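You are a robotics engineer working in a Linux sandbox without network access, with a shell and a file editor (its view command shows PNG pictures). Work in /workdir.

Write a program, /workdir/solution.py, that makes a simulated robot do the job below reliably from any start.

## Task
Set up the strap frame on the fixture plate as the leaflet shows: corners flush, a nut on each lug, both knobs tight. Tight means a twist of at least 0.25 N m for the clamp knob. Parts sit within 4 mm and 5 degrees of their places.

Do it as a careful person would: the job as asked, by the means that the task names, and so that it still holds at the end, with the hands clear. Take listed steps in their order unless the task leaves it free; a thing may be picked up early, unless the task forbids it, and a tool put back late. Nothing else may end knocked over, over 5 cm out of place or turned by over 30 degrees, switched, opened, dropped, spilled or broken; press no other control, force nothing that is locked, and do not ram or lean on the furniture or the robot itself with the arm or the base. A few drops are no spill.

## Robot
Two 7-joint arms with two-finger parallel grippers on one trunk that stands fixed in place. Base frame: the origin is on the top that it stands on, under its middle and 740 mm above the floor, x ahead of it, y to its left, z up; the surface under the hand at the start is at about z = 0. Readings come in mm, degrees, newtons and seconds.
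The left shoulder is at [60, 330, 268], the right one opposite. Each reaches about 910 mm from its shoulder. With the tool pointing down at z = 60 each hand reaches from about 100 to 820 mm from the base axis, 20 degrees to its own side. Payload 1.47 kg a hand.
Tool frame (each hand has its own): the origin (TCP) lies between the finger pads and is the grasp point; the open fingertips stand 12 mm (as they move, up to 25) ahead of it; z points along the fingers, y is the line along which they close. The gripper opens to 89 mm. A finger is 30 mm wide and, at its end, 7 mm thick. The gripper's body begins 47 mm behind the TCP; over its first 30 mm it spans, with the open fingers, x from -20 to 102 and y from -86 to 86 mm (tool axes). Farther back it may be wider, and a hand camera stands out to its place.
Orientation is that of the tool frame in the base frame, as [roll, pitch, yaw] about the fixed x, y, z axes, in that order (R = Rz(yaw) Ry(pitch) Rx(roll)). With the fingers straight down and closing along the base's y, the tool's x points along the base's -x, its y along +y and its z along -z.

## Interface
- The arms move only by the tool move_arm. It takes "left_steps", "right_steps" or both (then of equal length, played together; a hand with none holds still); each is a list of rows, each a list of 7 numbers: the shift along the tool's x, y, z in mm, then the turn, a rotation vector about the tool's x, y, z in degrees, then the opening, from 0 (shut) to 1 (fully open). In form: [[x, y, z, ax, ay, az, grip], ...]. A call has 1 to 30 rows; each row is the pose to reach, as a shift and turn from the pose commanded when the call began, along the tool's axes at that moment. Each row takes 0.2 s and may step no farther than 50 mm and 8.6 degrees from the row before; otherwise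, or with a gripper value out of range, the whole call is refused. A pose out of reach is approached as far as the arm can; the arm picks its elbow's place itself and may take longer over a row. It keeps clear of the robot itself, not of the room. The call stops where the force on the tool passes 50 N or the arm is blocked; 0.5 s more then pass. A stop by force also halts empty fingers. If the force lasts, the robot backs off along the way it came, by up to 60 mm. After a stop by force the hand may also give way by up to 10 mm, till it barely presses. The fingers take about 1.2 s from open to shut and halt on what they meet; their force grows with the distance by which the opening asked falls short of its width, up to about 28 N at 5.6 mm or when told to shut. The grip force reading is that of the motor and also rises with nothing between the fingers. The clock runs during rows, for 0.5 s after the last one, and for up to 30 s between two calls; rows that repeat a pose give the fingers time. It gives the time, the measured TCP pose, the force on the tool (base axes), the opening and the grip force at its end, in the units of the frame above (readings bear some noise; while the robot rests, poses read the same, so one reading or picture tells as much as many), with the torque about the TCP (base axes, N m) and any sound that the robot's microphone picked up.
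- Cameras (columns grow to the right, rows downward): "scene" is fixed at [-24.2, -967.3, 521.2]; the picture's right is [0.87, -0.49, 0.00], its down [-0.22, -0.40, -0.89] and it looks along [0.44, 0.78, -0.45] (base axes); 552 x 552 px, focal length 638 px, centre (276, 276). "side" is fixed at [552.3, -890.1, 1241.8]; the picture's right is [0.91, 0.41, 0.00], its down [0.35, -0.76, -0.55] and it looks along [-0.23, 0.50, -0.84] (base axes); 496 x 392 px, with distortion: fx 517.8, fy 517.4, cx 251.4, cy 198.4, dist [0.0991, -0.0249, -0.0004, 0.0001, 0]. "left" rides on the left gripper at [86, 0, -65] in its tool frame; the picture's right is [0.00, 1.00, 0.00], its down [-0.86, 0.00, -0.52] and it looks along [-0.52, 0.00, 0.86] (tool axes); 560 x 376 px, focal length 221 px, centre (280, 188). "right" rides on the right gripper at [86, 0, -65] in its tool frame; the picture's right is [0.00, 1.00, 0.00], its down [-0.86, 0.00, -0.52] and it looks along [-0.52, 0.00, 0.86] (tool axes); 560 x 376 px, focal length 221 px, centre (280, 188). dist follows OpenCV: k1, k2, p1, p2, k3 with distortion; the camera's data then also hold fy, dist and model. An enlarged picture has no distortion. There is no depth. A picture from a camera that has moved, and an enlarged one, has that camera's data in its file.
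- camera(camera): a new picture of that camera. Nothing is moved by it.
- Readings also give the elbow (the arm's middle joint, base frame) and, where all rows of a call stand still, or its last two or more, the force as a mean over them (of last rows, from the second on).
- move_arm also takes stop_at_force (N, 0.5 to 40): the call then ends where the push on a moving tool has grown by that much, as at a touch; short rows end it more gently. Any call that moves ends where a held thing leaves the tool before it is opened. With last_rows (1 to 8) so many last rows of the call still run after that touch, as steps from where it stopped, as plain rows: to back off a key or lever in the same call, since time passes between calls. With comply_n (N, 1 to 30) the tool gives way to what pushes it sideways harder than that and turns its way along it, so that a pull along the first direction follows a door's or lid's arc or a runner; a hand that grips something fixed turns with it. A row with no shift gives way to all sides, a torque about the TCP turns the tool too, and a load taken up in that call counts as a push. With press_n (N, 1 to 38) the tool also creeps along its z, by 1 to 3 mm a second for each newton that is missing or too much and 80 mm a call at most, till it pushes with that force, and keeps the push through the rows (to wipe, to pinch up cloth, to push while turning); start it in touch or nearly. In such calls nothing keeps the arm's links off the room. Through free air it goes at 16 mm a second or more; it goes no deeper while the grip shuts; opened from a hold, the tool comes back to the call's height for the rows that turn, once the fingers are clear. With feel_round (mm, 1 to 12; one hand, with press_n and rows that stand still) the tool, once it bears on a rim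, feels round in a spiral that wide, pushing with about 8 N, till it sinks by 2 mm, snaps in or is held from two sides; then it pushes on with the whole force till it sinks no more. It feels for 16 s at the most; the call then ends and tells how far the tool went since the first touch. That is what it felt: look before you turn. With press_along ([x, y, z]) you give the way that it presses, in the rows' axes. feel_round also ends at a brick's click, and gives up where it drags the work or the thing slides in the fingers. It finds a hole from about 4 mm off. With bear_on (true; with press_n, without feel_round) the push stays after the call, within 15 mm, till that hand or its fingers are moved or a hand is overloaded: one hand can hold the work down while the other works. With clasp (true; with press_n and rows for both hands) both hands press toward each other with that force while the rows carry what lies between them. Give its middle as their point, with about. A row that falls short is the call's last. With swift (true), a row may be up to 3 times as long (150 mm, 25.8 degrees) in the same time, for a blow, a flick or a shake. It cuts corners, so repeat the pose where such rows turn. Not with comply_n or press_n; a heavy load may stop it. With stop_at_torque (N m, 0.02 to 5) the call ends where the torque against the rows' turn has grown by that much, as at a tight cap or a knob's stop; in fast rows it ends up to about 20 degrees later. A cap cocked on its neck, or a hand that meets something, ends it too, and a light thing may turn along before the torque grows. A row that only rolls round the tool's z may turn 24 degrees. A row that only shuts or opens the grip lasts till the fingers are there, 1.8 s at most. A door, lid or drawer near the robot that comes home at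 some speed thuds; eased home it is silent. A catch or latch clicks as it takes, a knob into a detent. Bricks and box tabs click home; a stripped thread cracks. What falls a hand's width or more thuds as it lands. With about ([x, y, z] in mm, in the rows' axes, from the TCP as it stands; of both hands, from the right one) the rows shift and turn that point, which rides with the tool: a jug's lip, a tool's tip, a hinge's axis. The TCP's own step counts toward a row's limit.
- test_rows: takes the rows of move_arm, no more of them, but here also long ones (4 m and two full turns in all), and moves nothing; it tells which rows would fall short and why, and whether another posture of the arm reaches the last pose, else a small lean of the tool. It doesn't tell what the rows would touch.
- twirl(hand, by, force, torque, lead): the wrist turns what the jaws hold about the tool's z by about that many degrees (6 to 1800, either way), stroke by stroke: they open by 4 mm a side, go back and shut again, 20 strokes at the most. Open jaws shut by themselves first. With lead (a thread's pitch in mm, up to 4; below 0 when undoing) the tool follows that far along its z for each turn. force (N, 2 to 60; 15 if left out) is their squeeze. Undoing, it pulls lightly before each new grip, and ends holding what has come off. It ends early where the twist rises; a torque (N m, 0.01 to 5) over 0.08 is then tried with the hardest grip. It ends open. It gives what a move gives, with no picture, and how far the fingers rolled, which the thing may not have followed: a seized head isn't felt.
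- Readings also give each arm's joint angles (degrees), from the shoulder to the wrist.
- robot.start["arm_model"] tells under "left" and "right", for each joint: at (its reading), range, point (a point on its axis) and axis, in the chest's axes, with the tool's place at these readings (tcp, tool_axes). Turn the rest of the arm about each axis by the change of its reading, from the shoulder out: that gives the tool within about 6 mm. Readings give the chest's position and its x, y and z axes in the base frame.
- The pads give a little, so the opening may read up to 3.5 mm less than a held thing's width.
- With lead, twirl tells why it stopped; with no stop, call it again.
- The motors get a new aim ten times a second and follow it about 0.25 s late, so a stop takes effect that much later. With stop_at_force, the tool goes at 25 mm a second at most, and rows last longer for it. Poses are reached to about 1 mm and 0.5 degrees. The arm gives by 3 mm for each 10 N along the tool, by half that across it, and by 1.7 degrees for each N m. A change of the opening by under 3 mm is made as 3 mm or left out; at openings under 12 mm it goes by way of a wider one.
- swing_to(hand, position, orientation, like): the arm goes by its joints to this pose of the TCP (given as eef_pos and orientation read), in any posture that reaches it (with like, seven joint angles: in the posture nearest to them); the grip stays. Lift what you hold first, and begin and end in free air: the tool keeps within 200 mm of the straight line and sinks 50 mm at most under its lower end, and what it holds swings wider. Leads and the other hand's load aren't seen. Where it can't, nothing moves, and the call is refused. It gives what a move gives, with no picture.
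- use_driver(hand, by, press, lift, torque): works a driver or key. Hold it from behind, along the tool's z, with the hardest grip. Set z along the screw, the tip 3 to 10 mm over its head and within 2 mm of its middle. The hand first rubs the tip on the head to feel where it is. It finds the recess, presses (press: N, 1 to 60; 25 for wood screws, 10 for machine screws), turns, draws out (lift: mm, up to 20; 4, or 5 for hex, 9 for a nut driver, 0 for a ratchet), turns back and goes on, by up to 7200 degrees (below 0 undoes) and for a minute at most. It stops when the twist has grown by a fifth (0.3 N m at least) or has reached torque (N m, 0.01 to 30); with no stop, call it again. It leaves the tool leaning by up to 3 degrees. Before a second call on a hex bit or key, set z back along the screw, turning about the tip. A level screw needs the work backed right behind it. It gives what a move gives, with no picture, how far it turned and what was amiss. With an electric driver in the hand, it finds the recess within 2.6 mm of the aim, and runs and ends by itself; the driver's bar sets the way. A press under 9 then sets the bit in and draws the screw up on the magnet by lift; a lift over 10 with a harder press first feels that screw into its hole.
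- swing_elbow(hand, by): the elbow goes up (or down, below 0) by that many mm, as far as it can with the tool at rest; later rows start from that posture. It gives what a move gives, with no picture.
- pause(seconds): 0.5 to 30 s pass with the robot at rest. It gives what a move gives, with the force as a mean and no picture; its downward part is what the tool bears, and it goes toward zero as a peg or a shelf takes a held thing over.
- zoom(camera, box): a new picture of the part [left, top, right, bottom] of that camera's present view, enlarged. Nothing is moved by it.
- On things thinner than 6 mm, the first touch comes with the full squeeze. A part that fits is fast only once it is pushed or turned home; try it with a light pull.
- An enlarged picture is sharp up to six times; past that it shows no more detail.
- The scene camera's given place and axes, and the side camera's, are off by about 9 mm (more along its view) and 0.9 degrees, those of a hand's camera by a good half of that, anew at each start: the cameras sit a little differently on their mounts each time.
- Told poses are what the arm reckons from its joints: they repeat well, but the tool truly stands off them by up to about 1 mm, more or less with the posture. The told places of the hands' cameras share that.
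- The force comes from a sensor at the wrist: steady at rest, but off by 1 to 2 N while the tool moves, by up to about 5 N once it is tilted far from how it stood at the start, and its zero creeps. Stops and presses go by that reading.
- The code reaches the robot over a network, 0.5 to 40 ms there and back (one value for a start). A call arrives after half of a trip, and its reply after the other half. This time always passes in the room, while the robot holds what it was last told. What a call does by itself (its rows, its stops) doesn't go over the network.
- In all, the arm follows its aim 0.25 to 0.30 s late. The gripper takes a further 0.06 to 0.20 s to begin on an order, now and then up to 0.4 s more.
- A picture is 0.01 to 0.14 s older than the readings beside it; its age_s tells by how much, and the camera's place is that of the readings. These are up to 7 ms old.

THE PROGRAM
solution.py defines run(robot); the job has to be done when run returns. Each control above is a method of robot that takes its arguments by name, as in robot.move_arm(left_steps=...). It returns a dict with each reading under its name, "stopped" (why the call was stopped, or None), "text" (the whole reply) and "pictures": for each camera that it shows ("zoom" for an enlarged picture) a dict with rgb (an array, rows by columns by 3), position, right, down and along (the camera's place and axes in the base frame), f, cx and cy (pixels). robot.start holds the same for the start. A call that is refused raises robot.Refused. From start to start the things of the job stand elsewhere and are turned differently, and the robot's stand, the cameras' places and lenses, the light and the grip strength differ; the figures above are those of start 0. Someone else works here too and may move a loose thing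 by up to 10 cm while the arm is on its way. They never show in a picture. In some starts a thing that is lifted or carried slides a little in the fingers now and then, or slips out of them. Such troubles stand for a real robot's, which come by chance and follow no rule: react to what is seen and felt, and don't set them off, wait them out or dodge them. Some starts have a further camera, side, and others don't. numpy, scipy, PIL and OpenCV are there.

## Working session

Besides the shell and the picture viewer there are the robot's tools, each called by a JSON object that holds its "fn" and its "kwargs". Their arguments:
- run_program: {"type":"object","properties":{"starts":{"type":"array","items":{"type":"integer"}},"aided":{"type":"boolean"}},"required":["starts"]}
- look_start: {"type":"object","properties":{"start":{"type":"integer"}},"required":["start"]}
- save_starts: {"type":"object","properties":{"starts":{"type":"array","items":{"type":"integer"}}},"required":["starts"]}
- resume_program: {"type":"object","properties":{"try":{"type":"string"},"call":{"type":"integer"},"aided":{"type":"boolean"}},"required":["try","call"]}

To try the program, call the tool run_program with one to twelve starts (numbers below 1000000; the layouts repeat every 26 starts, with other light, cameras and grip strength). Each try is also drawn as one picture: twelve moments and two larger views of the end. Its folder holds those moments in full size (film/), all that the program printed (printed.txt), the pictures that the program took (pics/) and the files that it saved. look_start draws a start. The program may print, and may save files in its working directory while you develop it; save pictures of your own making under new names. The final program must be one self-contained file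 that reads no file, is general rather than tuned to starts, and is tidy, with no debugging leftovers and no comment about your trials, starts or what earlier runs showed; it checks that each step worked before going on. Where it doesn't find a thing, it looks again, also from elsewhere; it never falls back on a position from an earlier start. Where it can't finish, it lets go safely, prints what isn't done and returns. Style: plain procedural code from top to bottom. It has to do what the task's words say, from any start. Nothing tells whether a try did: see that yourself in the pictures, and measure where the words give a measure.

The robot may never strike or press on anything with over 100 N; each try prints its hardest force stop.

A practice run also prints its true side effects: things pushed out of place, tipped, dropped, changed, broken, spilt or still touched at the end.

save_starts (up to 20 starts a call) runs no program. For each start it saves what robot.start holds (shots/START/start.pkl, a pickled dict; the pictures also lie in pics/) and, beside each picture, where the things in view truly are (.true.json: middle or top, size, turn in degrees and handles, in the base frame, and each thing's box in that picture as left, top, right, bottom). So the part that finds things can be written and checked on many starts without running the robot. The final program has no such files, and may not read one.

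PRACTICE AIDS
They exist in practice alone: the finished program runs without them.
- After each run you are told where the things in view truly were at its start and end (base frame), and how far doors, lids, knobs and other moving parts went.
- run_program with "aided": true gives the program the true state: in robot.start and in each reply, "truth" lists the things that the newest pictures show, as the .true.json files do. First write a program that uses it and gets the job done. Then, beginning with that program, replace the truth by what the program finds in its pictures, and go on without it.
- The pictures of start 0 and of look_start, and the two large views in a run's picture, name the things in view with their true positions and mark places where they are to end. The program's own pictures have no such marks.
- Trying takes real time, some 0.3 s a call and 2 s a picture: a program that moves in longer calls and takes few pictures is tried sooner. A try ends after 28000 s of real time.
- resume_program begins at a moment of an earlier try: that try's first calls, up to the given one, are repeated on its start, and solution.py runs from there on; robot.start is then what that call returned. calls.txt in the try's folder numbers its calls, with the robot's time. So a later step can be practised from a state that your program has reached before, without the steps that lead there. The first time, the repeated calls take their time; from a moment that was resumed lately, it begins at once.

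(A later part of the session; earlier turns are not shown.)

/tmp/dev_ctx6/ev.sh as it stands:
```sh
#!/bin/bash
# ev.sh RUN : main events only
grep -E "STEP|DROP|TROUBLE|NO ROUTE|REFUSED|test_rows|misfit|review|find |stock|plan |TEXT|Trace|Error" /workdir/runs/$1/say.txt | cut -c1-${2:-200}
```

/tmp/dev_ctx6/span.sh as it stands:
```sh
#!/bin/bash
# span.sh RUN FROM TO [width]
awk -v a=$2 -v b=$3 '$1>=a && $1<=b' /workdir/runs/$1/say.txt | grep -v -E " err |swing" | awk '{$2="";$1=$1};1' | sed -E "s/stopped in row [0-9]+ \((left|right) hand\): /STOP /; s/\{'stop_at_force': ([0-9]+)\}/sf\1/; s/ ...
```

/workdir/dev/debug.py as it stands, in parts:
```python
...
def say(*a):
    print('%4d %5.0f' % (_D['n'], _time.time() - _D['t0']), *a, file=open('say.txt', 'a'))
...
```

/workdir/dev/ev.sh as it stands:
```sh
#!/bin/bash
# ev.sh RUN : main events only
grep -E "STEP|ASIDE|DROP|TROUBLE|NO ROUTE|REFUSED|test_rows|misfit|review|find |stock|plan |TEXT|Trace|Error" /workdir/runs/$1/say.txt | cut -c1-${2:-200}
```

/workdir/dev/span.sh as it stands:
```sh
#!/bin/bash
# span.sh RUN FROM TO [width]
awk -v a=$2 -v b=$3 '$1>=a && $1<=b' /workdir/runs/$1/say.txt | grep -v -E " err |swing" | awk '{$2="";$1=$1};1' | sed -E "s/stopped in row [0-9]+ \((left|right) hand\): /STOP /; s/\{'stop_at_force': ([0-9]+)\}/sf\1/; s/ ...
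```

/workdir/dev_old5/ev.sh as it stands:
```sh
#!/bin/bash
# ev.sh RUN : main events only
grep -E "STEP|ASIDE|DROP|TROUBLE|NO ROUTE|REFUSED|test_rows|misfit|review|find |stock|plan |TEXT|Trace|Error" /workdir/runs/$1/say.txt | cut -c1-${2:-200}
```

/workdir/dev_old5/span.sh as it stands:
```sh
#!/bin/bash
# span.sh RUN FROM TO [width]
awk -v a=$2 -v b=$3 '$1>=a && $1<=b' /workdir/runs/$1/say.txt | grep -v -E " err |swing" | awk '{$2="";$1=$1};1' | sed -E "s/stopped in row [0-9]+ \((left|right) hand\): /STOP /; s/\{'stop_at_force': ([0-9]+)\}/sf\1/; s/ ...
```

{"fn": "run_program", "kwargs": {"starts": [104,105,106,109,111,113,114,115,116,133,135,137]}}

```text
start 104: the program ran to its end; ended at 1560 s after 1022 calls; force stops 0; side effects: none; picture: runs/028_start104/film.png
truly, at the start (base frame, mm): stop pin middle [518.0, -474.0, 21.0], turned 152.0 degrees; stop pin middle [166.0, -380.0, 21.0], turned 32.0 degrees; stop pin middle [111.0, -239.0, 21.0], turned -64.0 degrees; stop pin middle [85.0, -447.0, 21.0], turned -146.0 degrees; locating pin middle [269.0, -565.0, 24.0], turned -17.0 degrees; strap lug middle [411.0, -352.0, 18.0], turned -90.0 degrees; weld nut middle [355.0, -325.0, 5.0], turned 120.0 degrees; long frame tube middle [248.0, 184.0, 13.0], turned -90.0 degrees; short frame tube middle [403.0, 197.0, 13.0], turned 45.0 degrees; clamp bar middle [432.0, 92.0, 5.0], turned 50.0 degrees; thick washer middle [411.0, -472.0, 18.0], turned -90.0 degrees; locating pin middle [492.0, -366.0, 24.0], turned -65.0 degrees; strap lug middle [411.0, -414.0, 18.0], turned -90.0 degrees; weld nut middle [455.0, -188.0, 5.0], turned -83.0 degrees; long frame tube middle [446.0, 280.0, 13.0], turned -172.0 degrees; short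 frame tube middle [91.0, -49.0, 13.0], turned -149.0 degrees
truly, at the end (base frame, mm): stop pin middle [256.0, -45.0, 27.0], turned -146.0 degrees; stop pin middle [256.0, -195.0, 27.0], turned 124.0 degrees; stop pin middle [406.0, -195.0, 27.0], turned -104.0 degrees; stop pin middle [406.0, -45.0, 27.0], turned -18.0 degrees; locating pin middle [306.0, -245.0, 28.0], turned 53.0 degrees; strap lug middle [355.0, 4.0, 21.0], turned 91.0 degrees; weld nut middle [306.0, -245.0, 29.0], turned -90.0 degrees; long frame tube middle [280.0, -119.0, 31.0], turned -90.0 degrees; short frame tube middle [331.0, -29.0, 31.0], turned 90.0 degrees; clamp bar middle [332.0, -70.0, 48.0], turned -90.0 degrees; thick washer middle [331.0, -70.0, 55.0], turned 60.0 degrees; locating pin middle [355.0, 4.0, 28.0], turned -12.0 degrees; strap lug middle [306.0, -245.0, 21.0], turned 90.0 degrees; weld nut middle [355.0, 4.0, 29.0], turned -30.0 degrees; long frame tube middle [381.0, -121.0, 31.0], turned 90.0 degrees; short frame tube middle [331.0, -211.0, 31.0], turned -90.0 degrees
Trying again: the stop pin has slipped out of the fingers.
Trying again: the stop pin has slipped out of the fingers.
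Trying again: the bar has slipped out of the fingers.
The frame is set up and both knobs are tight.

start 105: the program ran to its end; ended at 1498 s after 886 calls; force stops 0; side effects: none; picture: runs/028_start105/film.png
truly, at the start (base frame, mm): stop pin middle [498.0, -217.0, 21.0], turned -63.0 degrees; stop pin middle [461.0, -63.0, 21.0], turned 127.0 degrees; stop pin middle [218.0, -167.0, 21.0], turned -52.0 degrees; stop pin middle [413.0, -461.0, 21.0], turned -54.0 degrees; locating pin middle [216.0, -437.0, 24.0], turned 120.0 degrees; strap lug middle [361.0, -202.0, 18.0], turned -90.0 degrees; weld nut middle [386.0, -148.0, 5.0], turned -168.0 degrees; long frame tube middle [156.0, 233.0, 13.0], turned -172.0 degrees; short frame tube middle [451.0, 126.0, 13.0], turned -103.0 degrees; clamp bar middle [470.0, 426.0, 5.0], turned -56.0 degrees; thick washer middle [361.0, -322.0, 18.0], turned -90.0 degrees; locating pin middle [98.0, -151.0, 24.0], turned 178.0 degrees; strap lug middle [361.0, -264.0, 18.0], turned -90.0 degrees; weld nut middle [449.0, -181.0, 5.0], turned -116.0 degrees; long frame tube middle [222.0, 456.0, 13.0], turned 47.0 degrees; short frame tube middle [442.0, 215.0, 13.0], turned -22.0 degrees
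truly, at the end (base frame, mm): stop pin middle [356.0, 105.0, 27.0], turned 5.0 degrees; stop pin middle [356.0, -45.0, 27.0], turned 124.0 degrees; stop pin middle [206.0, -45.0, 27.0], turned -60.0 degrees; stop pin middle [206.0, 105.0, 27.0], turned 43.0 degrees; strap lug middle [305.0, 156.0, 21.0], turned -90.0 degrees; weld nut middle [256.0, -96.0, 29.0], turned -30.0 degrees; long frame tube middle [331.0, 30.0, 31.0], turned 90.0 degrees; short frame tube middle [281.0, 122.0, 31.0], turned 90.0 degrees; clamp bar middle [282.0, -20.0, 48.0], turned -90.0 degrees; thick washer middle [281.0, 79.0, 55.0], turned -120.0 degrees; locating pin middle [306.0, 155.0, 28.0], turned 169.0 degrees; strap lug middle [256.0, -96.0, 21.0], turned -90.0 degrees; weld nut middle [306.0, 156.0, 29.0], turned 150.0 degrees; long frame tube middle [231.0, 30.0, 31.0], turned -90.0 degrees; short frame tube middle [281.0, -62.0, 31.0], turned -90.0 degrees; clamp bar middle [282.0, 80.0, 48.0], turned -90.0 degrees
The frame is set up and both knobs are tight.

start 106: the program ran to its end; ended at 1486 s after 927 calls; force stops 0; side effects: none; picture: runs/028_start106/film.png
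truly, at the start (base frame, mm): stop pin middle [217.0, -360.0, 21.0], turned 127.0 degrees; stop pin middle [104.0, -518.0, 21.0], turned 0.0 degrees; stop pin middle [357.0, -595.0, 21.0], turned 90.0 degrees; stop pin middle [184.0, -169.0, 21.0], turned -10.0 degrees; locating pin middle [141.0, -217.0, 24.0], turned -128.0 degrees; strap lug middle [411.0, -352.0, 18.0], turned -90.0 degrees; weld nut middle [533.0, -534.0, 5.0], turned -142.0 degrees; long frame tube middle [324.0, 361.0, 13.0], turned -2.0 degrees; short frame tube middle [493.0, 237.0, 13.0], turned -27.0 degrees; clamp bar middle [479.0, 83.0, 5.0], turned -85.0 degrees; thick washer middle [411.0, -472.0, 18.0], turned -90.0 degrees; locating pin middle [530.0, -223.0, 24.0], turned -178.0 degrees; strap lug middle [411.0, -414.0, 18.0], turned -90.0 degrees; weld nut middle [485.0, -211.0, 5.0], turned 123.0 degrees; long frame tube middle [346.0, 166.0, 13.0], turned -14.0 degrees; short frame tube middle [506.0, -37.0, 13.0], turned -177.0 degrees
truly, at the end (base frame, mm): stop pin middle [406.0, -45.0, 27.0], turned -169.0 degrees; stop pin middle [256.0, -45.0, 27.0], turned 145.0 degrees; stop pin middle [256.0, -195.0, 27.0], turned 159.0 degrees; stop pin middle [406.0, -195.0, 27.0], turned 14.0 degrees; locating pin middle [356.0, 5.0, 28.0], turned 168.0 degrees; strap lug middle [356.0, 5.0, 21.0], turned 89.0 degrees; weld nut middle [355.0, 5.0, 29.0], turned 90.0 degrees; long frame tube middle [281.0, -120.0, 31.0], turned -90.0 degrees; short frame tube middle [331.0, -211.0, 31.0], turned -90.0 degrees; clamp bar middle [332.0, -171.0, 48.0], turned -90.0 degrees; thick washer middle [331.0, -70.0, 55.0], turned 44.0 degrees; locating pin middle [306.0, -245.0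, 28.0], turned 151.0 degrees; strap lug middle [306.0, -245.0, 21.0], turned 90.0 degrees; weld nut middle [306.0, -245.0, 29.0], turned 150.0 degrees; long frame tube middle [382.0, -120.0, 31.0], turned -90.0 degrees; short frame tube middle [331.0, -29.0, 31.0], turned -90.0 degrees
Trying again: the right arm does not reach there.
The frame is set up and both knobs are tight.

start 109: the program ran to its end; ended at 2254 s after 1601 calls; force stops 0; side effects: none; picture: runs/028_start109/film.png
truly, at the start (base frame, mm): stop pin middle [71.0, -193.0, 21.0], turned 78.0 degrees; stop pin middle [369.0, -80.0, 15.0], turned -36.0 degrees; stop pin middle [96.0, 29.0, 21.0], turned 111.0 degrees; stop pin middle [489.0, 0.0, 21.0], turned -134.0 degrees; locating pin middle [325.0, -256.0, 24.0], turned -79.0 degrees; strap lug middle [417.0, -49.0, 18.0], turned -73.0 degrees; weld nut middle [495.0, 206.0, 5.0], turned -10.0 degrees; long frame tube middle [146.0, 427.0, 13.0], turned 176.0 degrees; short frame tube middle [325.0, 633.0, 13.0], turned 23.0 degrees; clamp bar middle [546.0, 480.0, 5.0], turned 54.0 degrees; thick washer middle [411.0, -172.0, 18.0], turned -90.0 degrees; locating pin middle [480.0, -204.0, 24.0], turned -4.0 degrees; strap lug middle [411.0, -114.0, 18.0], turned -89.0 degrees; long frame tube middle [388.0, 464.0, 13.0], turned 107.0 degrees; short frame tube middle [230.0, 577.0, 13.0], turned -80.0 degrees; clamp bar middle [574.0, 619.0, 5.0], turned 159.0 degrees
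truly, at the end (base frame, mm): stop pin middle [406.0, 255.0, 27.0], turned 24.0 degrees; stop pin middle [256.0, 105.0, 27.0], turned -169.0 degrees; stop pin middle [406.0, 105.0, 27.0], turned 131.0 degrees; stop pin middle [256.0, 255.0, 27.0], turned -95.0 degrees; strap lug middle [357.0, 305.0, 21.0], turned 90.0 degrees; weld nut middle [306.0, 54.0, 29.0], turned 90.0 degrees; long frame tube middle [381.0, 180.0, 31.0], turned 90.0 degrees; short frame tube middle [331.0, 271.0, 31.0], turned -90.0 degrees; clamp bar middle [331.0, 130.0, 48.0], turned -90.0 degrees; thick washer middle [331.0, 130.0, 55.0], turned -120.0 degrees; locating pin middle [356.0, 305.0, 28.0], turned 44.0 degrees; strap lug middle [305.0, 55.0, 21.0], turned -90.0 degrees; long frame tube middle [281.0, 181.0, 31.0], turned -90.0 degrees; short frame tube middle [331.0, 89.0, 31.0], turned -90.0 degrees; clamp bar middle [331.0, 231.0, 48.0], turned 90.0 degrees; thick washer middle [331.0, 230.0, 55.0], turned -120.0 degrees
Trying again: the right arm does not reach there.
Trying again: the locating pin has slipped out of the fingers.
Trying again: the locating pin does not go into its place.
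Trying again: the long tube has slipped out of the fingers.
Trying again: the lug has slipped out of the fingers.
Trying again: the lug has slipped out of the fingers.
Trying again: the nut has slipped out of the fingers.
The frame is set up and both knobs are tight.

start 111: the program ran to its end; ended at 1529 s after 981 calls; force stops 0; side effects: none; picture: runs/028_start111/film.png
truly, at the start (base frame, mm): stop pin middle [162.0, 26.0, 21.0], turned -7.0 degrees; stop pin middle [503.0, -361.0, 21.0], turned 163.0 degrees; stop pin middle [351.0, -496.0, 21.0], turned 22.0 degrees; stop pin middle [165.0, -443.0, 21.0], turned -50.0 degrees; locating pin middle [250.0, -439.0, 24.0], turned -58.0 degrees; strap lug middle [411.0, -252.0, 18.0], turned -90.0 degrees; weld nut middle [488.0, -248.0, 5.0], turned -77.0 degrees; long frame tube middle [168.0, 340.0, 13.0], turned 95.0 degrees; short frame tube middle [389.0, 246.0, 13.0], turned 149.0 degrees; clamp bar middle [489.0, 147.0, 5.0], turned -86.0 degrees; thick washer middle [411.0, -372.0, 18.0], turned -90.0 degrees; locating pin middle [195.0, -286.0, 24.0], turned 16.0 degrees; strap lug middle [411.0, -314.0, 18.0], turned -90.0 degrees; weld nut middle [467.0, -111.0, 5.0], turned 5.0 degrees; long frame tube middle [235.0, 173.0, 13.0], turned -170.0 degrees; short frame tube middle [449.0, 441.0, 13.0], turned -85.0 degrees
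truly, at the end (base frame, mm): stop pin middle [256.0, 55.0, 27.0], turned -25.0 degrees; stop pin middle [406.0, -95.0, 27.0], turned -161.0 degrees; stop pin middle [256.0, -95.0, 27.0], turned 101.0 degrees; stop pin middle [406.0, 55.0, 27.0], turned 40.0 degrees; locating pin middle [306.0, -145.0, 28.0], turned -1.0 degrees; strap lug middle [356.0, 105.0, 21.0], turned -91.0 degrees; weld nut middle [306.0, -145.0, 29.0], turned -30.0 degrees; long frame tube middle [281.0, -19.0, 31.0], turned -90.0 degrees; short frame tube middle [331.0, 71.0, 31.0], turned 90.0 degrees; clamp bar middle [331.0, 31.0, 48.0], turned -90.0 degrees; thick washer middle [331.0, 30.0, 55.0], turned 58.0 degrees; locating pin middle [356.0, 105.0, 28.0], turned -26.0 degrees; strap lug middle [306.0, -144.0, 21.0], turned -90.0 degrees; weld nut middle [356.0, 105.0, 29.0], turned 30.0 degrees; long frame tube middle [380.0, -20.0, 31.0], turned -90.0 degrees; short frame tube middle [331.0, -111.0, 31.0], turned -90.0 degrees
Trying again: the left arm does not reach there.
Trying again: the left arm does not reach there.
Trying again: the right arm does not reach there.
Trying again: the right arm does not reach there.
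The frame is set up and both knobs are tight.

start 113: the program ran to its end; ended at 1750 s after 1170 calls; force stops 0; side effects: none; picture: runs/028_start113/film.png
truly, at the start (base frame, mm): stop pin middle [168.0, -11.0, 21.0], turned -131.0 degrees; stop pin middle [212.0, 152.0, 21.0], turned 155.0 degrees; stop pin middle [511.0, -374.0, 21.0], turned -73.0 degrees; stop pin middle [153.0, -138.0, 21.0], turned -97.0 degrees; locating pin middle [551.0, -228.0, 24.0], turned -168.0 degrees; strap lug middle [411.0, -102.0, 18.0], turned -90.0 degrees; weld nut middle [172.0, 83.0, 5.0], turned -73.0 degrees; long frame tube middle [175.0, 403.0, 13.0], turned 110.0 degrees; short frame tube middle [557.0, 538.0, 13.0], turned 91.0 degrees; clamp bar middle [427.0, 434.0, 5.0], turned -123.0 degrees; thick washer middle [411.0, -222.0, 18.0], turned -90.0 degrees; locating pin middle [232.0, -54.0, 24.0], turned 123.0 degrees; strap lug middle [411.0, -164.0, 18.0], turned -90.0 degrees; weld nut middle [141.0, -63.0, 5.0], turned 59.0 degrees; long frame tube middle [258.0, 523.0, 13.0], turned 88.0 degrees; short frame tube middle [508.0, 121.0, 13.0], turned 160.0 degrees
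truly, at the end (base frame, mm): stop pin middle [406.0, 55.0, 27.0], turned -102.0 degrees; stop pin middle [406.0, 205.0, 27.0], turned -146.0 degrees; stop pin middle [256.0, 205.0, 27.0], turned 38.0 degrees; stop pin middle [256.0, 55.0, 27.0], turned 12.0 degrees; locating pin middle [306.0, 5.0, 28.0], turned -123.0 degrees; strap lug middle [356.0, 255.0, 21.0], turned -90.0 degrees; weld nut middle [356.0, 255.0, 29.0], turned -90.0 degrees; long frame tube middle [382.0, 130.0, 31.0], turned -90.0 degrees; short frame tube middle [331.0, 39.0, 31.0], turned 90.0 degrees; clamp bar middle [331.0, 79.0, 48.0], turned -90.0 degrees; thick washer middle [331.0, 180.0, 55.0], turned -111.0 degrees; locating pin middle [356.0, 255.0, 28.0], turned 170.0 degrees; strap lug middle [306.0, 6.0, 21.0], turned -90.0 degrees; weld nut middle [306.0, 5.0, 29.0], turned 90.0 degrees; long frame tube middle [281.0, 130.0, 31.0], turned -90.0 degrees; short frame tube middle [331.0, 221.0, 31.0], turned -90.0 degrees
Trying again: the stop pin has slipped out of the fingers.
Trying again: the locating pin has slipped out of the fingers.
The frame is set up and both knobs are tight.

start 114: the program ran to its end; ended at 1552 s after 975 calls; force stops 0; side effects: none; picture: runs/028_start114/film.png
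truly, at the start (base frame, mm): stop pin middle [140.0, 16.0, 21.0], turned -143.0 degrees; stop pin middle [387.0, -304.0, 21.0], turned 134.0 degrees; stop pin middle [163.0, -122.0, 21.0], turned 13.0 degrees; stop pin middle [476.0, 75.0, 12.0], turned 89.0 degrees; locating pin middle [134.0, 65.0, 24.0], turned 129.0 degrees; strap lug middle [411.0, -52.0, 18.0], turned -90.0 degrees; weld nut middle [576.0, -156.0, 5.0], turned -109.0 degrees; long frame tube middle [449.0, 617.0, 13.0], turned -112.0 degrees; short frame tube middle [296.0, 421.0, 13.0], turned 136.0 degrees; clamp bar middle [434.0, 472.0, 5.0], turned -81.0 degrees; thick washer middle [411.0, -172.0, 18.0], turned -90.0 degrees; locating pin middle [180.0, 79.0, 24.0], turned 10.0 degrees; strap lug middle [410.0, -122.0, 18.0], turned -91.0 degrees; weld nut middle [516.0, 66.0, 5.0], turned 79.0 degrees; long frame tube middle [450.0, 361.0, 13.0], turned -25.0 degrees; short frame tube middle [504.0, 151.0, 13.0], turned 81.0 degrees
truly, at the end (base frame, mm): stop pin middle [406.0, 105.0, 27.0], turned -91.0 degrees; stop pin middle [256.0, 255.0, 27.0], turned -163.0 degrees; stop pin middle [406.0, 255.0, 27.0], turned 82.0 degrees; stop pin middle [256.0, 105.0, 27.0], turned -117.0 degrees; locating pin middle [306.0, 55.0, 28.0], turned 102.0 degrees; long frame tube middle [381.0, 180.0, 31.0], turned 90.0 degrees; short frame tube middle [331.0, 271.0, 31.0], turned 90.0 degrees; clamp bar middle [332.0, 229.0, 48.0], turned -90.0 degrees; thick washer middle [331.0, 230.0, 55.0], turned -119.0 degrees; locating pin middle [356.0, 305.0, 28.0], turned -3.0 degrees; strap lug middle [305.0, 56.0, 21.0], turned -90.0 degrees; weld nut middle [305.0, 55.0, 29.0], turned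 90.0 degrees; long frame tube middle [281.0, 181.0, 31.0], turned -90.0 degrees; short frame tube middle [331.0, 88.0, 31.0], turned 90.0 degrees; clamp bar middle [332.0, 130.0, 48.0], turned 90.0 degrees; thick washer middle [331.0, 130.0, 55.0], turned -121.0 degrees
Trying again: the long tube is not where it was.
The frame is set up and both knobs are tight.

start 115: the program ran to its end; ended at 1582 s after 984 calls; force stops 0; side effects: none; picture: runs/028_start115/film.png
truly, at the start (base frame, mm): stop pin middle [216.0, -370.0, 21.0], turned 132.0 degrees; stop pin middle [437.0, -426.0, 21.0], turned -166.0 degrees; stop pin middle [585.0, -186.0, 21.0], turned 81.0 degrees; stop pin middle [39.0, -111.0, 21.0], turned 25.0 degrees; locating pin middle [215.0, -120.0, 24.0], turned -125.0 degrees; strap lug middle [410.0, -151.0, 18.0], turned -90.0 degrees; weld nut middle [527.0, 76.0, 5.0], turned -77.0 degrees; long frame tube middle [169.0, 141.0, 13.0], turned -99.0 degrees; short frame tube middle [238.0, 480.0, 13.0], turned 177.0 degrees; clamp bar middle [597.0, 412.0, 5.0], turned -166.0 degrees; thick washer middle [411.0, -272.0, 18.0], turned -90.0 degrees; locating pin middle [520.0, -345.0, 24.0], turned 93.0 degrees; strap lug middle [411.0, -214.0, 18.0], turned -90.0 degrees; weld nut middle [476.0, 71.0, 5.0], turned -160.0 degrees; long frame tube middle [368.0, 410.0, 13.0], turned -93.0 degrees; short frame tube middle [240.0, 300.0, 13.0], turned 37.0 degrees
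truly, at the end (base frame, mm): stop pin middle [256.0, 155.0, 27.0], turned -137.0 degrees; stop pin middle [256.0, 5.0, 27.0], turned -86.0 degrees; stop pin middle [406.0, 155.0, 27.0], turned 124.0 degrees; stop pin middle [406.0, 5.0, 27.0], turned 1.0 degrees; locating pin middle [356.0, 205.0, 28.0], turned -91.0 degrees; strap lug middle [356.0, 205.0, 21.0], turned -90.0 degrees; weld nut middle [306.0, -45.0, 29.0], turned -31.0 degrees; long frame tube middle [381.0, 80.0, 31.0], turned -90.0 degrees; short frame tube middle [332.0, -12.0, 31.0], turned 90.0 degrees; clamp bar middle [332.0, 129.0, 48.0], turned 90.0 degrees; thick washer middle [331.0, 130.0, 55.0], turned -121.0 degrees; locating pin middle [306.0, -45.0, 28.0], turned 89.0 degrees; strap lug middle [306.0, -46.0, 21.0], turned -90.0 degrees; weld nut middle [356.0, 205.0, 29.0], turned 150.0 degrees; long frame tube middle [281.0, 80.0, 31.0], turned 90.0 degrees; short frame tube middle [332.0, 171.0, 31.0], turned -90.0 degrees
Trying again: the long tube has slipped out of the fingers.
The frame is set up and both knobs are tight.

start 116: the program ran to its end; ended at 1598 s after 1031 calls; force stops 0; side effects: none; picture: runs/028_start116/film.png
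truly, at the start (base frame, mm): stop pin middle [191.0, -287.0, 21.0], turned 164.0 degrees; stop pin middle [367.0, -250.0, 14.0], turned -146.0 degrees; stop pin middle [165.0, -46.0, 21.0], turned -140.0 degrees; stop pin middle [473.0, -350.0, 21.0], turned -14.0 degrees; locating pin middle [474.0, 46.0, 24.0], turned -59.0 degrees; strap lug middle [410.0, -155.0, 18.0], turned -91.0 degrees; weld nut middle [528.0, -22.0, 5.0], turned 2.0 degrees; long frame tube middle [256.0, 442.0, 13.0], turned -90.0 degrees; short frame tube middle [315.0, 341.0, 13.0], turned -150.0 degrees; clamp bar middle [512.0, 244.0, 5.0], turned -173.0 degrees; thick washer middle [411.0, -272.0, 18.0], turned -90.0 degrees; locating pin middle [568.0, -171.0, 24.0], turned -141.0 degrees; strap lug middle [411.0, -214.0, 18.0], turned -90.0 degrees; weld nut middle [496.0, 144.0, 5.0], turned -89.0 degrees; long frame tube middle [194.0, 261.0, 13.0], turned -93.0 degrees; short frame tube middle [367.0, 450.0, 13.0], turned 69.0 degrees
truly, at the end (base frame, mm): stop pin middle [256.0, 155.0, 27.0], turned -136.0 degrees; stop pin middle [256.0, 5.0, 27.0], turned -31.0 degrees; stop pin middle [406.0, 155.0, 27.0], turned -99.0 degrees; stop pin middle [406.0, 5.0, 27.0], turned 34.0 degrees; locating pin middle [356.0, 205.0, 28.0], turned -53.0 degrees; strap lug middle [306.0, -44.0, 21.0], turned -91.0 degrees; weld nut middle [306.0, -45.0, 29.0], turned 30.0 degrees; long frame tube middle [382.0, 80.0, 31.0], turned 90.0 degrees; short frame tube middle [331.0, -11.0, 31.0], turned -90.0 degrees; clamp bar middle [332.0, 30.0, 48.0], turned -90.0 degrees; thick washer middle [331.0, 30.0, 55.0], turned -121.0 degrees; locating pin middle [306.0, -45.0, 28.0],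 turned -159.0 degrees; strap lug middle [356.0, 205.0, 21.0], turned -90.0 degrees; weld nut middle [356.0, 205.0, 29.0], turned -150.0 degrees; long frame tube middle [281.0, 80.0, 31.0], turned 90.0 degrees; short frame tube middle [332.0, 170.0, 31.0], turned 90.0 degrees
Trying again: the knob is not where it was.
The frame is set up and both knobs are tight.

start 133: the program ran to its end; ended at 1757 s after 1125 calls; force stops 0; side effects: none; picture: runs/028_start133/film.png
truly, at the start (base frame, mm): stop pin middle [474.0, -273.0, 12.0], turned 86.0 degrees; stop pin middle [216.0, -196.0, 21.0], turned -44.0 degrees; stop pin middle [495.0, -479.0, 21.0], turned -11.0 degrees; stop pin middle [111.0, -186.0, 21.0], turned 93.0 degrees; locating pin middle [491.0, -125.0, 24.0], turned 72.0 degrees; strap lug middle [411.0, -352.0, 18.0], turned -90.0 degrees; weld nut middle [154.0, -180.0, 5.0], turned -126.0 degrees; long frame tube middle [103.0, 218.0, 13.0], turned -166.0 degrees; short frame tube middle [526.0, 173.0, 13.0], turned -81.0 degrees; clamp bar middle [406.0, 223.0, 5.0], turned 20.0 degrees; thick washer middle [411.0, -472.0, 18.0], turned -90.0 degrees; locating pin middle [627.0, -435.0, 24.0], turned 44.0 degrees; strap lug middle [411.0, -414.0, 18.0], turned -90.0 degrees; weld nut middle [478.0, -411.0, 5.0], turned -22.0 degrees; long frame tube middle [410.0, 337.0, 13.0], turned 178.0 degrees; short frame tube middle [161.0, 19.0, 13.0], turned -175.0 degrees
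truly, at the end (base frame, mm): stop pin middle [256.0, -195.0, 27.0], turned 27.0 degrees; stop pin middle [406.0, -195.0, 27.0], turned -31.0 degrees; stop pin middle [256.0, -45.0, 27.0], turned 66.0 degrees; stop pin middle [406.0, -45.0, 27.0], turned -15.0 degrees; locating pin middle [306.0, -245.0, 28.0], turned 45.0 degrees; strap lug middle [356.0, 5.0, 21.0], turned 90.0 degrees; weld nut middle [356.0, 4.0, 29.0], turned -150.0 degrees; long frame tube middle [381.0, -120.0, 31.0], turned -90.0 degrees; short frame tube middle [332.0, -211.0, 31.0], turned -90.0 degrees; clamp bar middle [331.0, -170.0, 48.0], turned 90.0 degrees; thick washer middle [331.0, -70.0, 55.0], turned 46.0 degrees; locating pin middle [356.0, 5.0, 28.0], turned 88.0 degrees; strap lug middle [306.0, -244.0, 21.0], turned 90.0 degrees; weld nut middle [306.0, -245.0, 29.0], turned -30.0 degrees; long frame tube middle [281.0, -120.0, 31.0], turned 91.0 degrees; short frame tube middle [332.0, -28.0, 31.0], turned 90.0 degrees
Trying again: the lug does not go into its place.
Trying again: the lug does not go into its place.
The frame is set up and both knobs are tight.

start 135: the program ran to its end; ended at 1586 s after 1020 calls; force stops 0; side effects: none; picture: runs/028_start135/film.png
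truly, at the start (base frame, mm): stop pin middle [71.0, -193.0, 21.0], turned 78.0 degrees; stop pin middle [369.0, -80.0, 15.0], turned -36.0 degrees; stop pin middle [96.0, 29.0, 21.0], turned 111.0 degrees; stop pin middle [489.0, 0.0, 21.0], turned -134.0 degrees; locating pin middle [325.0, -256.0, 24.0], turned -79.0 degrees; strap lug middle [417.0, -49.0, 18.0], turned -73.0 degrees; weld nut middle [495.0, 206.0, 5.0], turned -10.0 degrees; long frame tube middle [146.0, 427.0, 13.0], turned 176.0 degrees; short frame tube middle [325.0, 633.0, 13.0], turned 23.0 degrees; clamp bar middle [546.0, 480.0, 5.0], turned 54.0 degrees; thick washer middle [411.0, -172.0, 18.0], turned -90.0 degrees; locating pin middle [480.0, -204.0, 24.0], turned -4.0 degrees; strap lug middle [411.0, -114.0, 18.0], turned -89.0 degrees; weld nut middle [127.0, -188.0, 5.0], turned 149.0 degrees; long frame tube middle [388.0, 464.0, 13.0], turned 107.0 degrees; short frame tube middle [230.0, 577.0, 13.0], turned -80.0 degrees
truly, at the end (base frame, mm): stop pin middle [406.0, 255.0, 27.0], turned 34.0 degrees; stop pin middle [256.0, 105.0, 27.0], turned 166.0 degrees; stop pin middle [256.0, 255.0, 27.0], turned 154.0 degrees; stop pin middle [406.0, 105.0, 27.0], turned -130.0 degrees; strap lug middle [356.0, 304.0, 21.0], turned -90.0 degrees; weld nut middle [356.0, 305.0, 29.0], turned -30.0 degrees; long frame tube middle [382.0, 180.0, 31.0], turned 90.0 degrees; short frame tube middle [332.0, 90.0, 31.0], turned -92.0 degrees; clamp bar middle [330.0, 130.0, 48.0], turned 90.0 degrees; thick washer middle [331.0, 230.0, 55.0], turned -120.0 degrees; locating pin middle [356.0, 305.0, 28.0], turned 39.0 degrees; strap lug middle [306.0, 55.0, 21.0], turned -90.0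 degrees; long frame tube middle [281.0, 179.0, 31.0], turned -90.0 degrees; short frame tube middle [332.0, 271.0, 31.0], turned -90.0 degrees; clamp bar middle [332.0, 229.0, 48.0], turned 90.0 degrees; thick washer middle [331.0, 130.0, 55.0], turned -121.0 degrees
Trying again: the right arm does not reach there.
The frame is set up and both knobs are tight.

start 137: the program ran to its end; ended at 2458 s after 1716 calls; force stops 0; side effects: none; picture: runs/028_start137/film.png
truly, at the start (base frame, mm): stop pin middle [162.0, 26.0, 21.0], turned -7.0 degrees; stop pin middle [503.0, -361.0, 21.0], turned 163.0 degrees; stop pin middle [351.0, -496.0, 21.0], turned 22.0 degrees; stop pin middle [165.0, -443.0, 21.0], turned -50.0 degrees; locating pin middle [250.0, -439.0, 24.0], turned -58.0 degrees; strap lug middle [411.0, -252.0, 18.0], turned -90.0 degrees; weld nut middle [488.0, -248.0, 5.0], turned -77.0 degrees; long frame tube middle [168.0, 340.0, 13.0], turned 95.0 degrees; short frame tube middle [389.0, 246.0, 13.0], turned 149.0 degrees; clamp bar middle [489.0, 147.0, 5.0], turned -86.0 degrees; thick washer middle [411.0, -372.0, 18.0], turned -90.0 degrees; locating pin middle [195.0, -286.0, 24.0], turned 16.0 degrees; strap lug middle [411.0, -314.0, 18.0], turned -90.0 degrees; weld nut middle [467.0, -111.0, 5.0], turned 5.0 degrees; long frame tube middle [235.0, 173.0, 13.0], turned -170.0 degrees; short frame tube middle [449.0, 441.0, 13.0], turned -85.0 degrees
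truly, at the end (base frame, mm): stop pin middle [406.0, 55.0, 27.0], turned -37.0 degrees; stop pin middle [406.0, -95.0, 27.0], turned -165.0 degrees; stop pin middle [256.0, 55.0, 27.0], turned -158.0 degrees; stop pin middle [256.0, -95.0, 27.0], turned -122.0 degrees; locating pin middle [356.0, 105.0, 28.0], turned 44.0 degrees; strap lug middle [356.0, 105.0, 21.0], turned -90.0 degrees; weld nut middle [306.0, -145.0, 29.0], turned -30.0 degrees; long frame tube middle [281.0, -20.0, 31.0], turned -90.0 degrees; short frame tube middle [330.0, 71.0, 31.0], turned 90.0 degrees; clamp bar middle [331.0, -70.0, 48.0], turned -90.0 degrees; thick washer middle [331.0, -70.0, 55.0], turned 45.0 degrees; locating pin middle [306.0, -145.0, 28.0], turned 45.0 degrees; strap lug middle [306.0, -145.0, 21.0], turned -90.0 degrees; weld nut middle [356.0, 105.0, 29.0], turned 30.0 degrees; long frame tube middle [381.0, -19.0, 31.0], turned -90.0 degrees; short frame tube middle [331.0, -112.0, 31.0], turned -90.0 degrees
Trying again: the stop pin has slipped out of the fingers.
Trying again: the stop pin has slipped out of the fingers.
Trying again: the stop pin has slipped out of the fingers.
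Trying again: the stop pin has slipped out of the fingers.
Trying again: the stop pin has slipped out of the fingers.
Trying again: the locating pin does not go into its place.
Trying again: the left arm does not reach there.
Trying again: the left arm does not reach there.
Trying again: the long tube has slipped out of the fingers.
The frame is set up and both knobs are tight.
```

View /workdir/runs/028_start137/film.png

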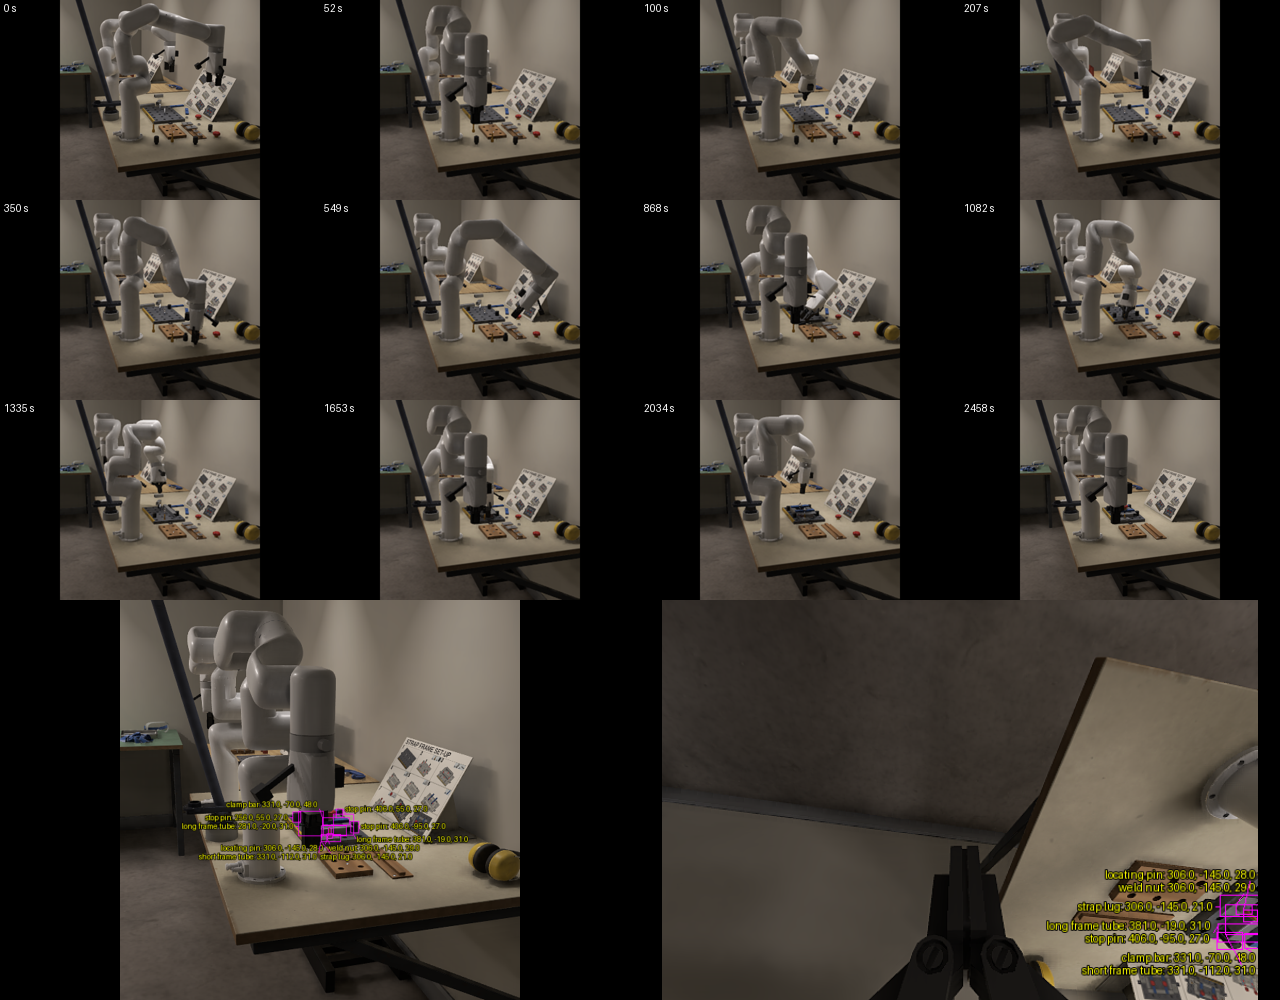

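```bash
cd /workdir; dev/span.sh 028_start133 586 618 150; echo; dev/span.sh 028_start133 755 777 150; echo; dev/span.sh 028_start137 770 799 170
```

```text
586  move_ r [ 411.6 -412.3 84.8] F [-0.2 -0.4 -0.3] w 58.0 23.6 t804
586  low path 33 z 91..97
587  move_ r [ 411.4 -412.4 90.7] F [-0.2 -0.1 -0.6] w 58.0 23.7 t805
589  move_ r [ 354.8 -359.3 90.6] F [-0.2 -0.3 -0.5] w 58.0 24.2 t810
591  move_ r [ 306.6 -243.8 96. ] F [-0.3 -0.5 -0.4] w 58.0 23.8 t813
593  fit 145 plate_seen plate share 0.92 d [ 0.1 -0.4 0. ] [0.1 0. 0. ]
594  fit 146 check_hold lug share 0.81 d [1.2 1.2 0.5] [-0.1 0. 0.1]
594  fit 147 check_hold lug share 0.79 d [-0.1 0. -0. ] [ 0. 0.3 -0. ]
595  move_ r [ 305.5 -245.3 96.3] F [-0.4 -0.1 -0.3] w 58.0 23.4 t814
596  fit 148 check_hold lug share 0.80 d [-0.2 -0. -0.3] [ 0. -0.1 0. ]
596  fit 149 check_hold lug share 0.84 d [ 0.2 0.1 -0.4] [ 0. 0.9 -0.1]
597  move_ r [ 305.9 -245.9 78.6] F [-0.1 -0.1 -0.3] w 58.0 23.7 t816 sf6
598  move_ r [ 306.5 -246.2 62. ] F [-0.6 -0.3 0.4] w 58.0 23.9 t819 sf7 STOP touch
599  move_ r [ 306.1 -246.2 86.9] F [-0.4 -0.3 -0.7] w 58.0 23.6 t820
600  fit 150 check_hold lug share 0.82 d [-0.9 -0.3 1.4] [ 0.2 0.1 -0.1]
600  fit 151 check_hold lug share 0.83 d [ 1.3 0.2 -1.4] [-0. 1.5 -0.1]
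601  move_ r [ 306.1 -246. 80.5] F [-0.3 -0.5 -0.2] w 58.0 23.3 t821 sf6
602  move_ r [ 306.5 -246.2 61.9] F [-0.2 -0.5 0.5] w 58.0 23.6 t824 sf7 STOP touch
603  move_ r [ 306. -246.9 88.3] F [-0.5 -0.3 -0.6] w 58.0 23.2 t825
604  fit 152 check_hold lug share 0.84 d [-0.7 -0.1 0.4] [ 0.1 -0.2 -0. ]
604  fit 153 check_hold lug share 0.83 d [ 1.9 0.2 -1.9] [-0. 1.7 -0.1]
605  move_ r [ 306.4 -243.7 79.9] F [-0.6 -0.3 -0.5] w 58.0 23.6 t826 sf6
606  move_ r [ 306.8 -243.5 62. ] F [ 0. -0.4 0.3] w 58.0 23.7 t829 sf7 STOP touch
607  move_ r [ 306.4 -243.9 88.5] F [-0.4 -0.1 -0.8] w 58.0 23.4 t830
608  fit 154 check_hold lug share 0.79 d [-0.4 0.1 0.3] [-0.1 -0.1 0.1]
608  fit 155 check_hold lug share 0.77 d [-0.3 -0. 0.2] [-0. -0.2 0. ]
609  move_ r [ 308.7 -244.2 80.7] F [-0.5 0. -0.3] w 58.0 24.2 t831 sf6
610  move_ r [ 307.5 -245. 80.7] F [-0.1 -0.1 -0.4] w 58.0 23.8 t832 sf6
611  move_ r [ 308.8 -244.3 80.3] F [-0.4 -0.2 -0.6] w 58.0 23.9 t833 sf6
612  move_ r [ 307.5 -245. 80.6] F [-0.3 -0.5 -0.7] w 58.0 23.7 t834 sf6
613  move_ r [ 308.1 -244.8 61.7] F [-0.7 -0.4 1. ] w 58.0 23.7 t836 sf7 STOP touch
614  move_ r [ 307.3 -245.1 88.5] F [-0.3 0. -0.5] w 58.0 23.5 t837
615  fit 156 check_hold lug share 0.83 d [-0.8 -0.1 0.2] [ 0. 0.1 -0. ]
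615  fit 157 check_hold lug share 0.85 d [ 2.9 0.2 -2.8] [-0. 2.4 -0.1]
616  move_ r [ 304.4 -243.9 81.2] F [-0.2 -0.4 -0.4] w 58.0 23.2 t839 sf6
617  move_ r [ 304.3 -243.7 61.5] F [-0.9 -0.2 0.6] w 58.0 24.0 t841 sf7 STOP touch
618  move_ r [ 304.1 -244.1 89.1] F [-0.5 0. -0.8] w 58.0 23.7 t842
618  TROUBLE the lug does not go into its place

755  move_ r [260.7 133.2 91.3] F [-0.2 -0.2 -0.5] w 58.0 24.0 t1002
757  move_ r [174.3 -73.4 90.9] F [-0.4 0.2 -0.5] w 58.0 24.1 t1006
759  move_ r [ 306.9 -244.4 96.3] F [-0.3 0. -0.8] w 58.0 24.1 t1009
761  fit 185 plate_seen plate share 0.92 d [ 0.3 -0.3 0.1] [0.1 0. 0. ]
762  fit 186 check_hold lug share 0.80 d [-1.2 1.3 0.4] [0. 0.4 0. ]
762  fit 187 check_hold lug share 0.82 d [ 0.3 0. -0.3] [-0. 0.4 -0. ]
763  move_ r [ 306.1 -242.9 96.9] F [-0.4 -0.1 -0.4] w 58.0 23.6 t1010
764  fit 188 check_hold lug share 0.81 d [ 0. -0.5 -0.5] [0. 0.2 0. ]
764  fit 189 check_hold lug share 0.82 d [-0.4 -0. 0.5] [ 0. -0.7 0. ]
765  move_ r [ 306.2 -243.6 78.5] F [ 0.1 -0.4 -0.3] w 58.0 24.2 t1013 sf6
766  move_ r [ 306.4 -243.5 64.9] F [-0.1 -0.2 1.1] w 58.0 23.8 t1015 sf7 STOP touch
767  move_ r [ 306.6 -244. 86. ] F [-0.4 -0.3 -0.6] w 58.0 24.0 t1016
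768  fit 190 check_hold lug share 0.81 d [-0. 0.4 0.1] [ 0. 0. -0.]
768  fit 191 check_hold lug share 0.81 d [ 1.2 0.3 -1.1] [-0. 0.9 0. ]
769  move_ r [ 305.7 -244.7 78.4] F [-0.1 -0.1 -0.5] w 58.0 24.0 t1017 sf6
770  move_ r [ 306. -244.8 49.4] F [ 0. -0.2 -0.4] w 58.0 24.1 t1020 sf7
771  move_ r [ 306. -243.7 49.2] F [-0.1 -1.2 -0.5] w 58.0 23.7 t1021 sf6
772  move_ r [ 306.3 -242.9 48.7] F [-0.4 -0.9 -0.6] w 58.0 24.4 t1022 sf6
773  move_ r [ 306.1 -243. 40. ] F [-1.2 -1.3 3.5] w 58.0 23.9 t1023 sf8
774  move_ r [ 306. -243.1 40. ] F [-0.1 -0.5 0.5] w 71.6 0.0 t1025
775  move_ r [ 305.2 -242.3 149.8] F [-0.1 0. 0.2] w 71.6 0.1 t1026
776  fit 192 plate_seen plate share 0.84 d [ 0. -0.3 -0.2] [-0. -0. 0.]
777  fit 193 <genexpr> lug share 0.90 d [ 0.1 0.5 -0.1] [-0. -0. -0.1]
777  misfit lug 0.90 [ 0.1 0.5 -0.1] 0.1
777  STEP 12 nut [ 25. 125.] 194
777  plan nut [154.3 -178.3 0.0|y23.2 L0.0] 1s left cost 2.1 w17 pick [150.3 -175.3 27.4|y-216.8 L0.0] -> [356.4 6.1 24.2|y-240.0 L0.0] tool [353.9 10

770  move_ r [ 252.1 -438.6 96.2] F [ 0.4 -0.4 0.2] w 8.1 28.0 t925
770  low path 37 z 115..115
771  move_ r [ 251.8 -438.7 115.3] F [ 0.5 -0.5 0.3] w 8.1 28.0 t926
773  move_ r [461.1 -51.5 114.5] F [ 0.4 -0.6 0. ] w 8.1 28.2 t930
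775  move_ r [357.2 108.1 115.2] F [ 0.3 -0.3 0.1] w 8.1 27.8 t935
777  fit 98 plate_seen plate share 0.97 d [-0.2 -0.3 0.5] [-0. 0. -0.]
778  fit 99 check_hold locating pin share 0.41 d [-0.2 -1.9 -0.1] [-0. 0. 0.]
778  fit 100 check_hold locating pin share 0.45 d [ 0.8 -0. -3.2] [0. 7.2 0. ]
779  move_ r [358.1 107.2 87.3] F [ 0. -0.4 -0.1] w 8.1 27.9 t936
780  fit 101 check_hold locating pin share 0.47 d [-0. 0.3 0.1] [-0.1 -0. 0. ]
780  fit 102 check_hold locating pin share 0.44 d [ 1. -0. -3.] [0. 6.3 0. ]
781  move_ r [358.4 107.5 82.8] F [ 0.4 -0.2 0.2] w 8.1 27.6 t938 sf6 STOP touch
782  move_ r [358.3 107. 82.8] F [ 0.3 -0.3 0.1] w 8.1 28.1 t939 sf6
783  move_ r [357.7 106.4 69.5] F [ 0. -0.4 1. ] w 8.1 28.4 t941 sf7 STOP touch
784  move_ r [356.9 104.6 67.9] F [-0.1 -0.6 1.4] w 8.1 28.3 t950 {'press_n': 14, 'feel_round': 4, 'press_along': [0.10534950014264144, 0.0029397215688732226, 0.994430913
784  TEXT ["right joints allow a turn about the tool's z of: [180.0, -210.0]", 'the right tool went since the first touch: [-0.9, -2.5, -1.7]', 'STOP it sank and bears ag
785  move_ r [357. 104.7 77.1] F [ 0.4 -0.3 0. ] w 8.1 28.2 t951
786  fit 103 check_hold locating pin share 0.47 d [-1. -0. -0.2] [-0. 0. 0.]
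786  fit 104 check_hold locating pin share 0.46 d [-0.7 0. 1.2] [ 0. -1. -0.]
787  move_ r [357.8 107.4 70.3] F [-2.1 -3. 3.2] w 8.1 28.0 t952 sf6
788  move_ r [358.2 107.5 70.2] F [-2.8 -3.8 4. ] w 8.1 28.0 t953 sf6
789  move_ r [358.2 107.5 70.1] F [-0.4 -0.7 0.5] w 8.1 27.8 t954 sf7 STOP touch
790  move_ r [357.2 105.1 64.8] F [-1. 1.6 8. ] w 8.1 27.9 t972 {'press_n': 14, 'feel_round': 4, 'press_along': [0.10537181333389967, 0.003451348213051498, 0.994426904880
790  TEXT ["right joints allow a turn about the tool's z of: [180.0, -210.0]", 'the right tool went since the first touch: [-1.1, -2.5, -5.4]'] [0.14, 0.19, 0.01] [27.9, 
791  move_ r [356.3 103.1 71.6] F [-0.8 0. -0.1] w 8.1 27.8 t972
792  fit 105 check_hold locating pin share 0.41 d [-1.2 -0. -0. ] [ 0.1 -0. -0. ]
792  fit 106 check_hold locating pin share 0.40 d [-0.6 -0. 2.2] [ 0. -4.3 -0. ]
793  move_ r [359.2 107.2 70.4] F [-2.8 -0.8 0.7] w 8.1 28.3 t974 sf6
794  move_ r [359.5 107.9 70.3] F [-3.6 -2.1 1.6] w 8.1 28.2 t975 sf6
795  move_ r [359.4 108.2 70.3] F [-2.2 -1.3 0.9] w 8.1 28.0 t975 sf6
796  move_ r [359.3 108.8 70.2] F [-1.2 -0.3 0.5] w 8.1 27.5 t976 sf7 STOP touch
797  move_ r [356.6 106.2 64.5] F [0.4 0.2 1. ] w 8.1 27.8 t981 {'press_n': 14, 'feel_round': 4, 'press_along': [0.10461427141578589, 0.0016284063722180734, 0.99451153965
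797  TEXT ["right joints allow a turn about the tool's z of: [180.0, -210.0]", 'the right tool went since the first touch: [-2.8, -2.7, -5.6]', 'STOP it sank and bears ag
798  move_ r [356.7 105.8 77.8] F [ 0.5 -0.4 0.1] w 8.1 28.1 t982
798  TROUBLE the locating pin does not go into its place
799  move_ r [358.4 110.4 150.1] F [ 0.6 -0.4 0.1] w 8.1 27.6 t983
799  low path 12 z 114..150
```

```bash
cd /workdir; dev/ev.sh 028_start133 150 | grep -E "misfit (long|short)|review|STEP (6|7|8|9)"
cat > /tmp/ins.py <<'E'
import re,glob,collections,sys
S=collections.defaultdict(list)
for f in sorted(glob.glob('/workdir/runs/02[78]_*/say.txt')):
    kind=None
    for l in open(f):
        m=re.search(r'STEP \d+ ([a-z ]+) \[',l)
        if m: kind=m[1]; n=0; rec=None
        if kind and "'stop_at_force': 7" in l:
            if rec is None: rec=[f[14:26],l.split()[0],[]]; S[kind].append(rec)
            rec[2].append(('x' if 'stopped' in l else 'o')+re.search(r'\[\s*\S+\s+\S+\s+(\S+?)\s*\]',l)[1][:2])
for k,v in S.items():
    c=collections.Counter(len(r[2]) for r in v); print(k,dict(c))
    for r in v:
        if len(r[2])>1: print('    ',r)
E
python /tmp/ins.py; for k in "long tube" "short tube"; do grep -h "misfit $k" runs/028_*/say.txt | sed 's/.*\[//; s/\]//' | awk -v k="$k" '{d=sqrt($1*$1+$2*$2); n++; if(d>1.3)a++; if(d>1.8)b++; if(d>2.2)c++} END{print k,n,a,b,c}'; done
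```

```text
 384   844 STEP 6 long tube [50.  0.] 80
 423   915 misfit long tube 0.59 [0.8 0.7 0. ] 0.1
 423   915 STEP 7 long tube [-50.   0.] 92
 455   953 misfit long tube 0.83 [ 0.5 -1.7  0. ] 0.5
 455   953 STEP 8 short tube [ 0.  91.2] 104
 492  1000 misfit short tube 0.86 [0.4 1.1 0. ] 0.1
 492  1000 STEP 9 short tube [  0.  -91.2] 116
 537  1055 misfit short tube 0.88 [ 1.1 -0.2 -0. ] 0.0
1120  2156    review nut 0.72 [ 0.1 -0.7  0.7] 2.2
stop pin {1: 65}
locating pin {1: 32, 3: 2}
     ['028_start109', '578', ['x68', 'x70', 'x69']]
     ['028_start137', '783', ['x69', 'x70', 'x70']]
long tube {1: 32}
short tube {5: 6, 3: 1, 1: 30, 2: 1}
     ['027_start107', '626', ['x78', 'x78', 'x78', 'x78', 'x78']]
     ['027_start107', '722', ['x78', 'x78', 'o55']]
     ['027_start107', '790', ['x78', 'x78', 'x79', 'x78', 'x79']]
     ['027_start107', '898', ['x78', 'x79', 'x80', 'x80', 'x80']]
     ['027_start107', '1003', ['x79', 'x79', 'x78', 'x79', 'x79']]
     ['027_start107', '1108', ['x78', 'x78', 'x78', 'x78', 'x78']]
     ['027_start107', '1308', ['x78', 'x81', 'x81', 'x81', 'x80']]
     ['028_start133', '525', ['x78', 'o55']]
lug {1: 29, 2: 3, 5: 2}
     ['027_start112', '898', ['x65', 'o49']]
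     ['028_start111', '608', ['x62', 'o50']]
     ['028_start133', '598', ['x62', 'x61', 'x62', 'x61', 'x61']]
     ['028_start133', '682', ['x64', 'x64', 'x64', 'x64', 'x64']]
     ['028_start133', '766', ['x64', 'o49']]
nut {1: 32}
bar {1: 32}
washer {1: 32}
long tube 26 7 2 1
short tube 25 5 1 
```

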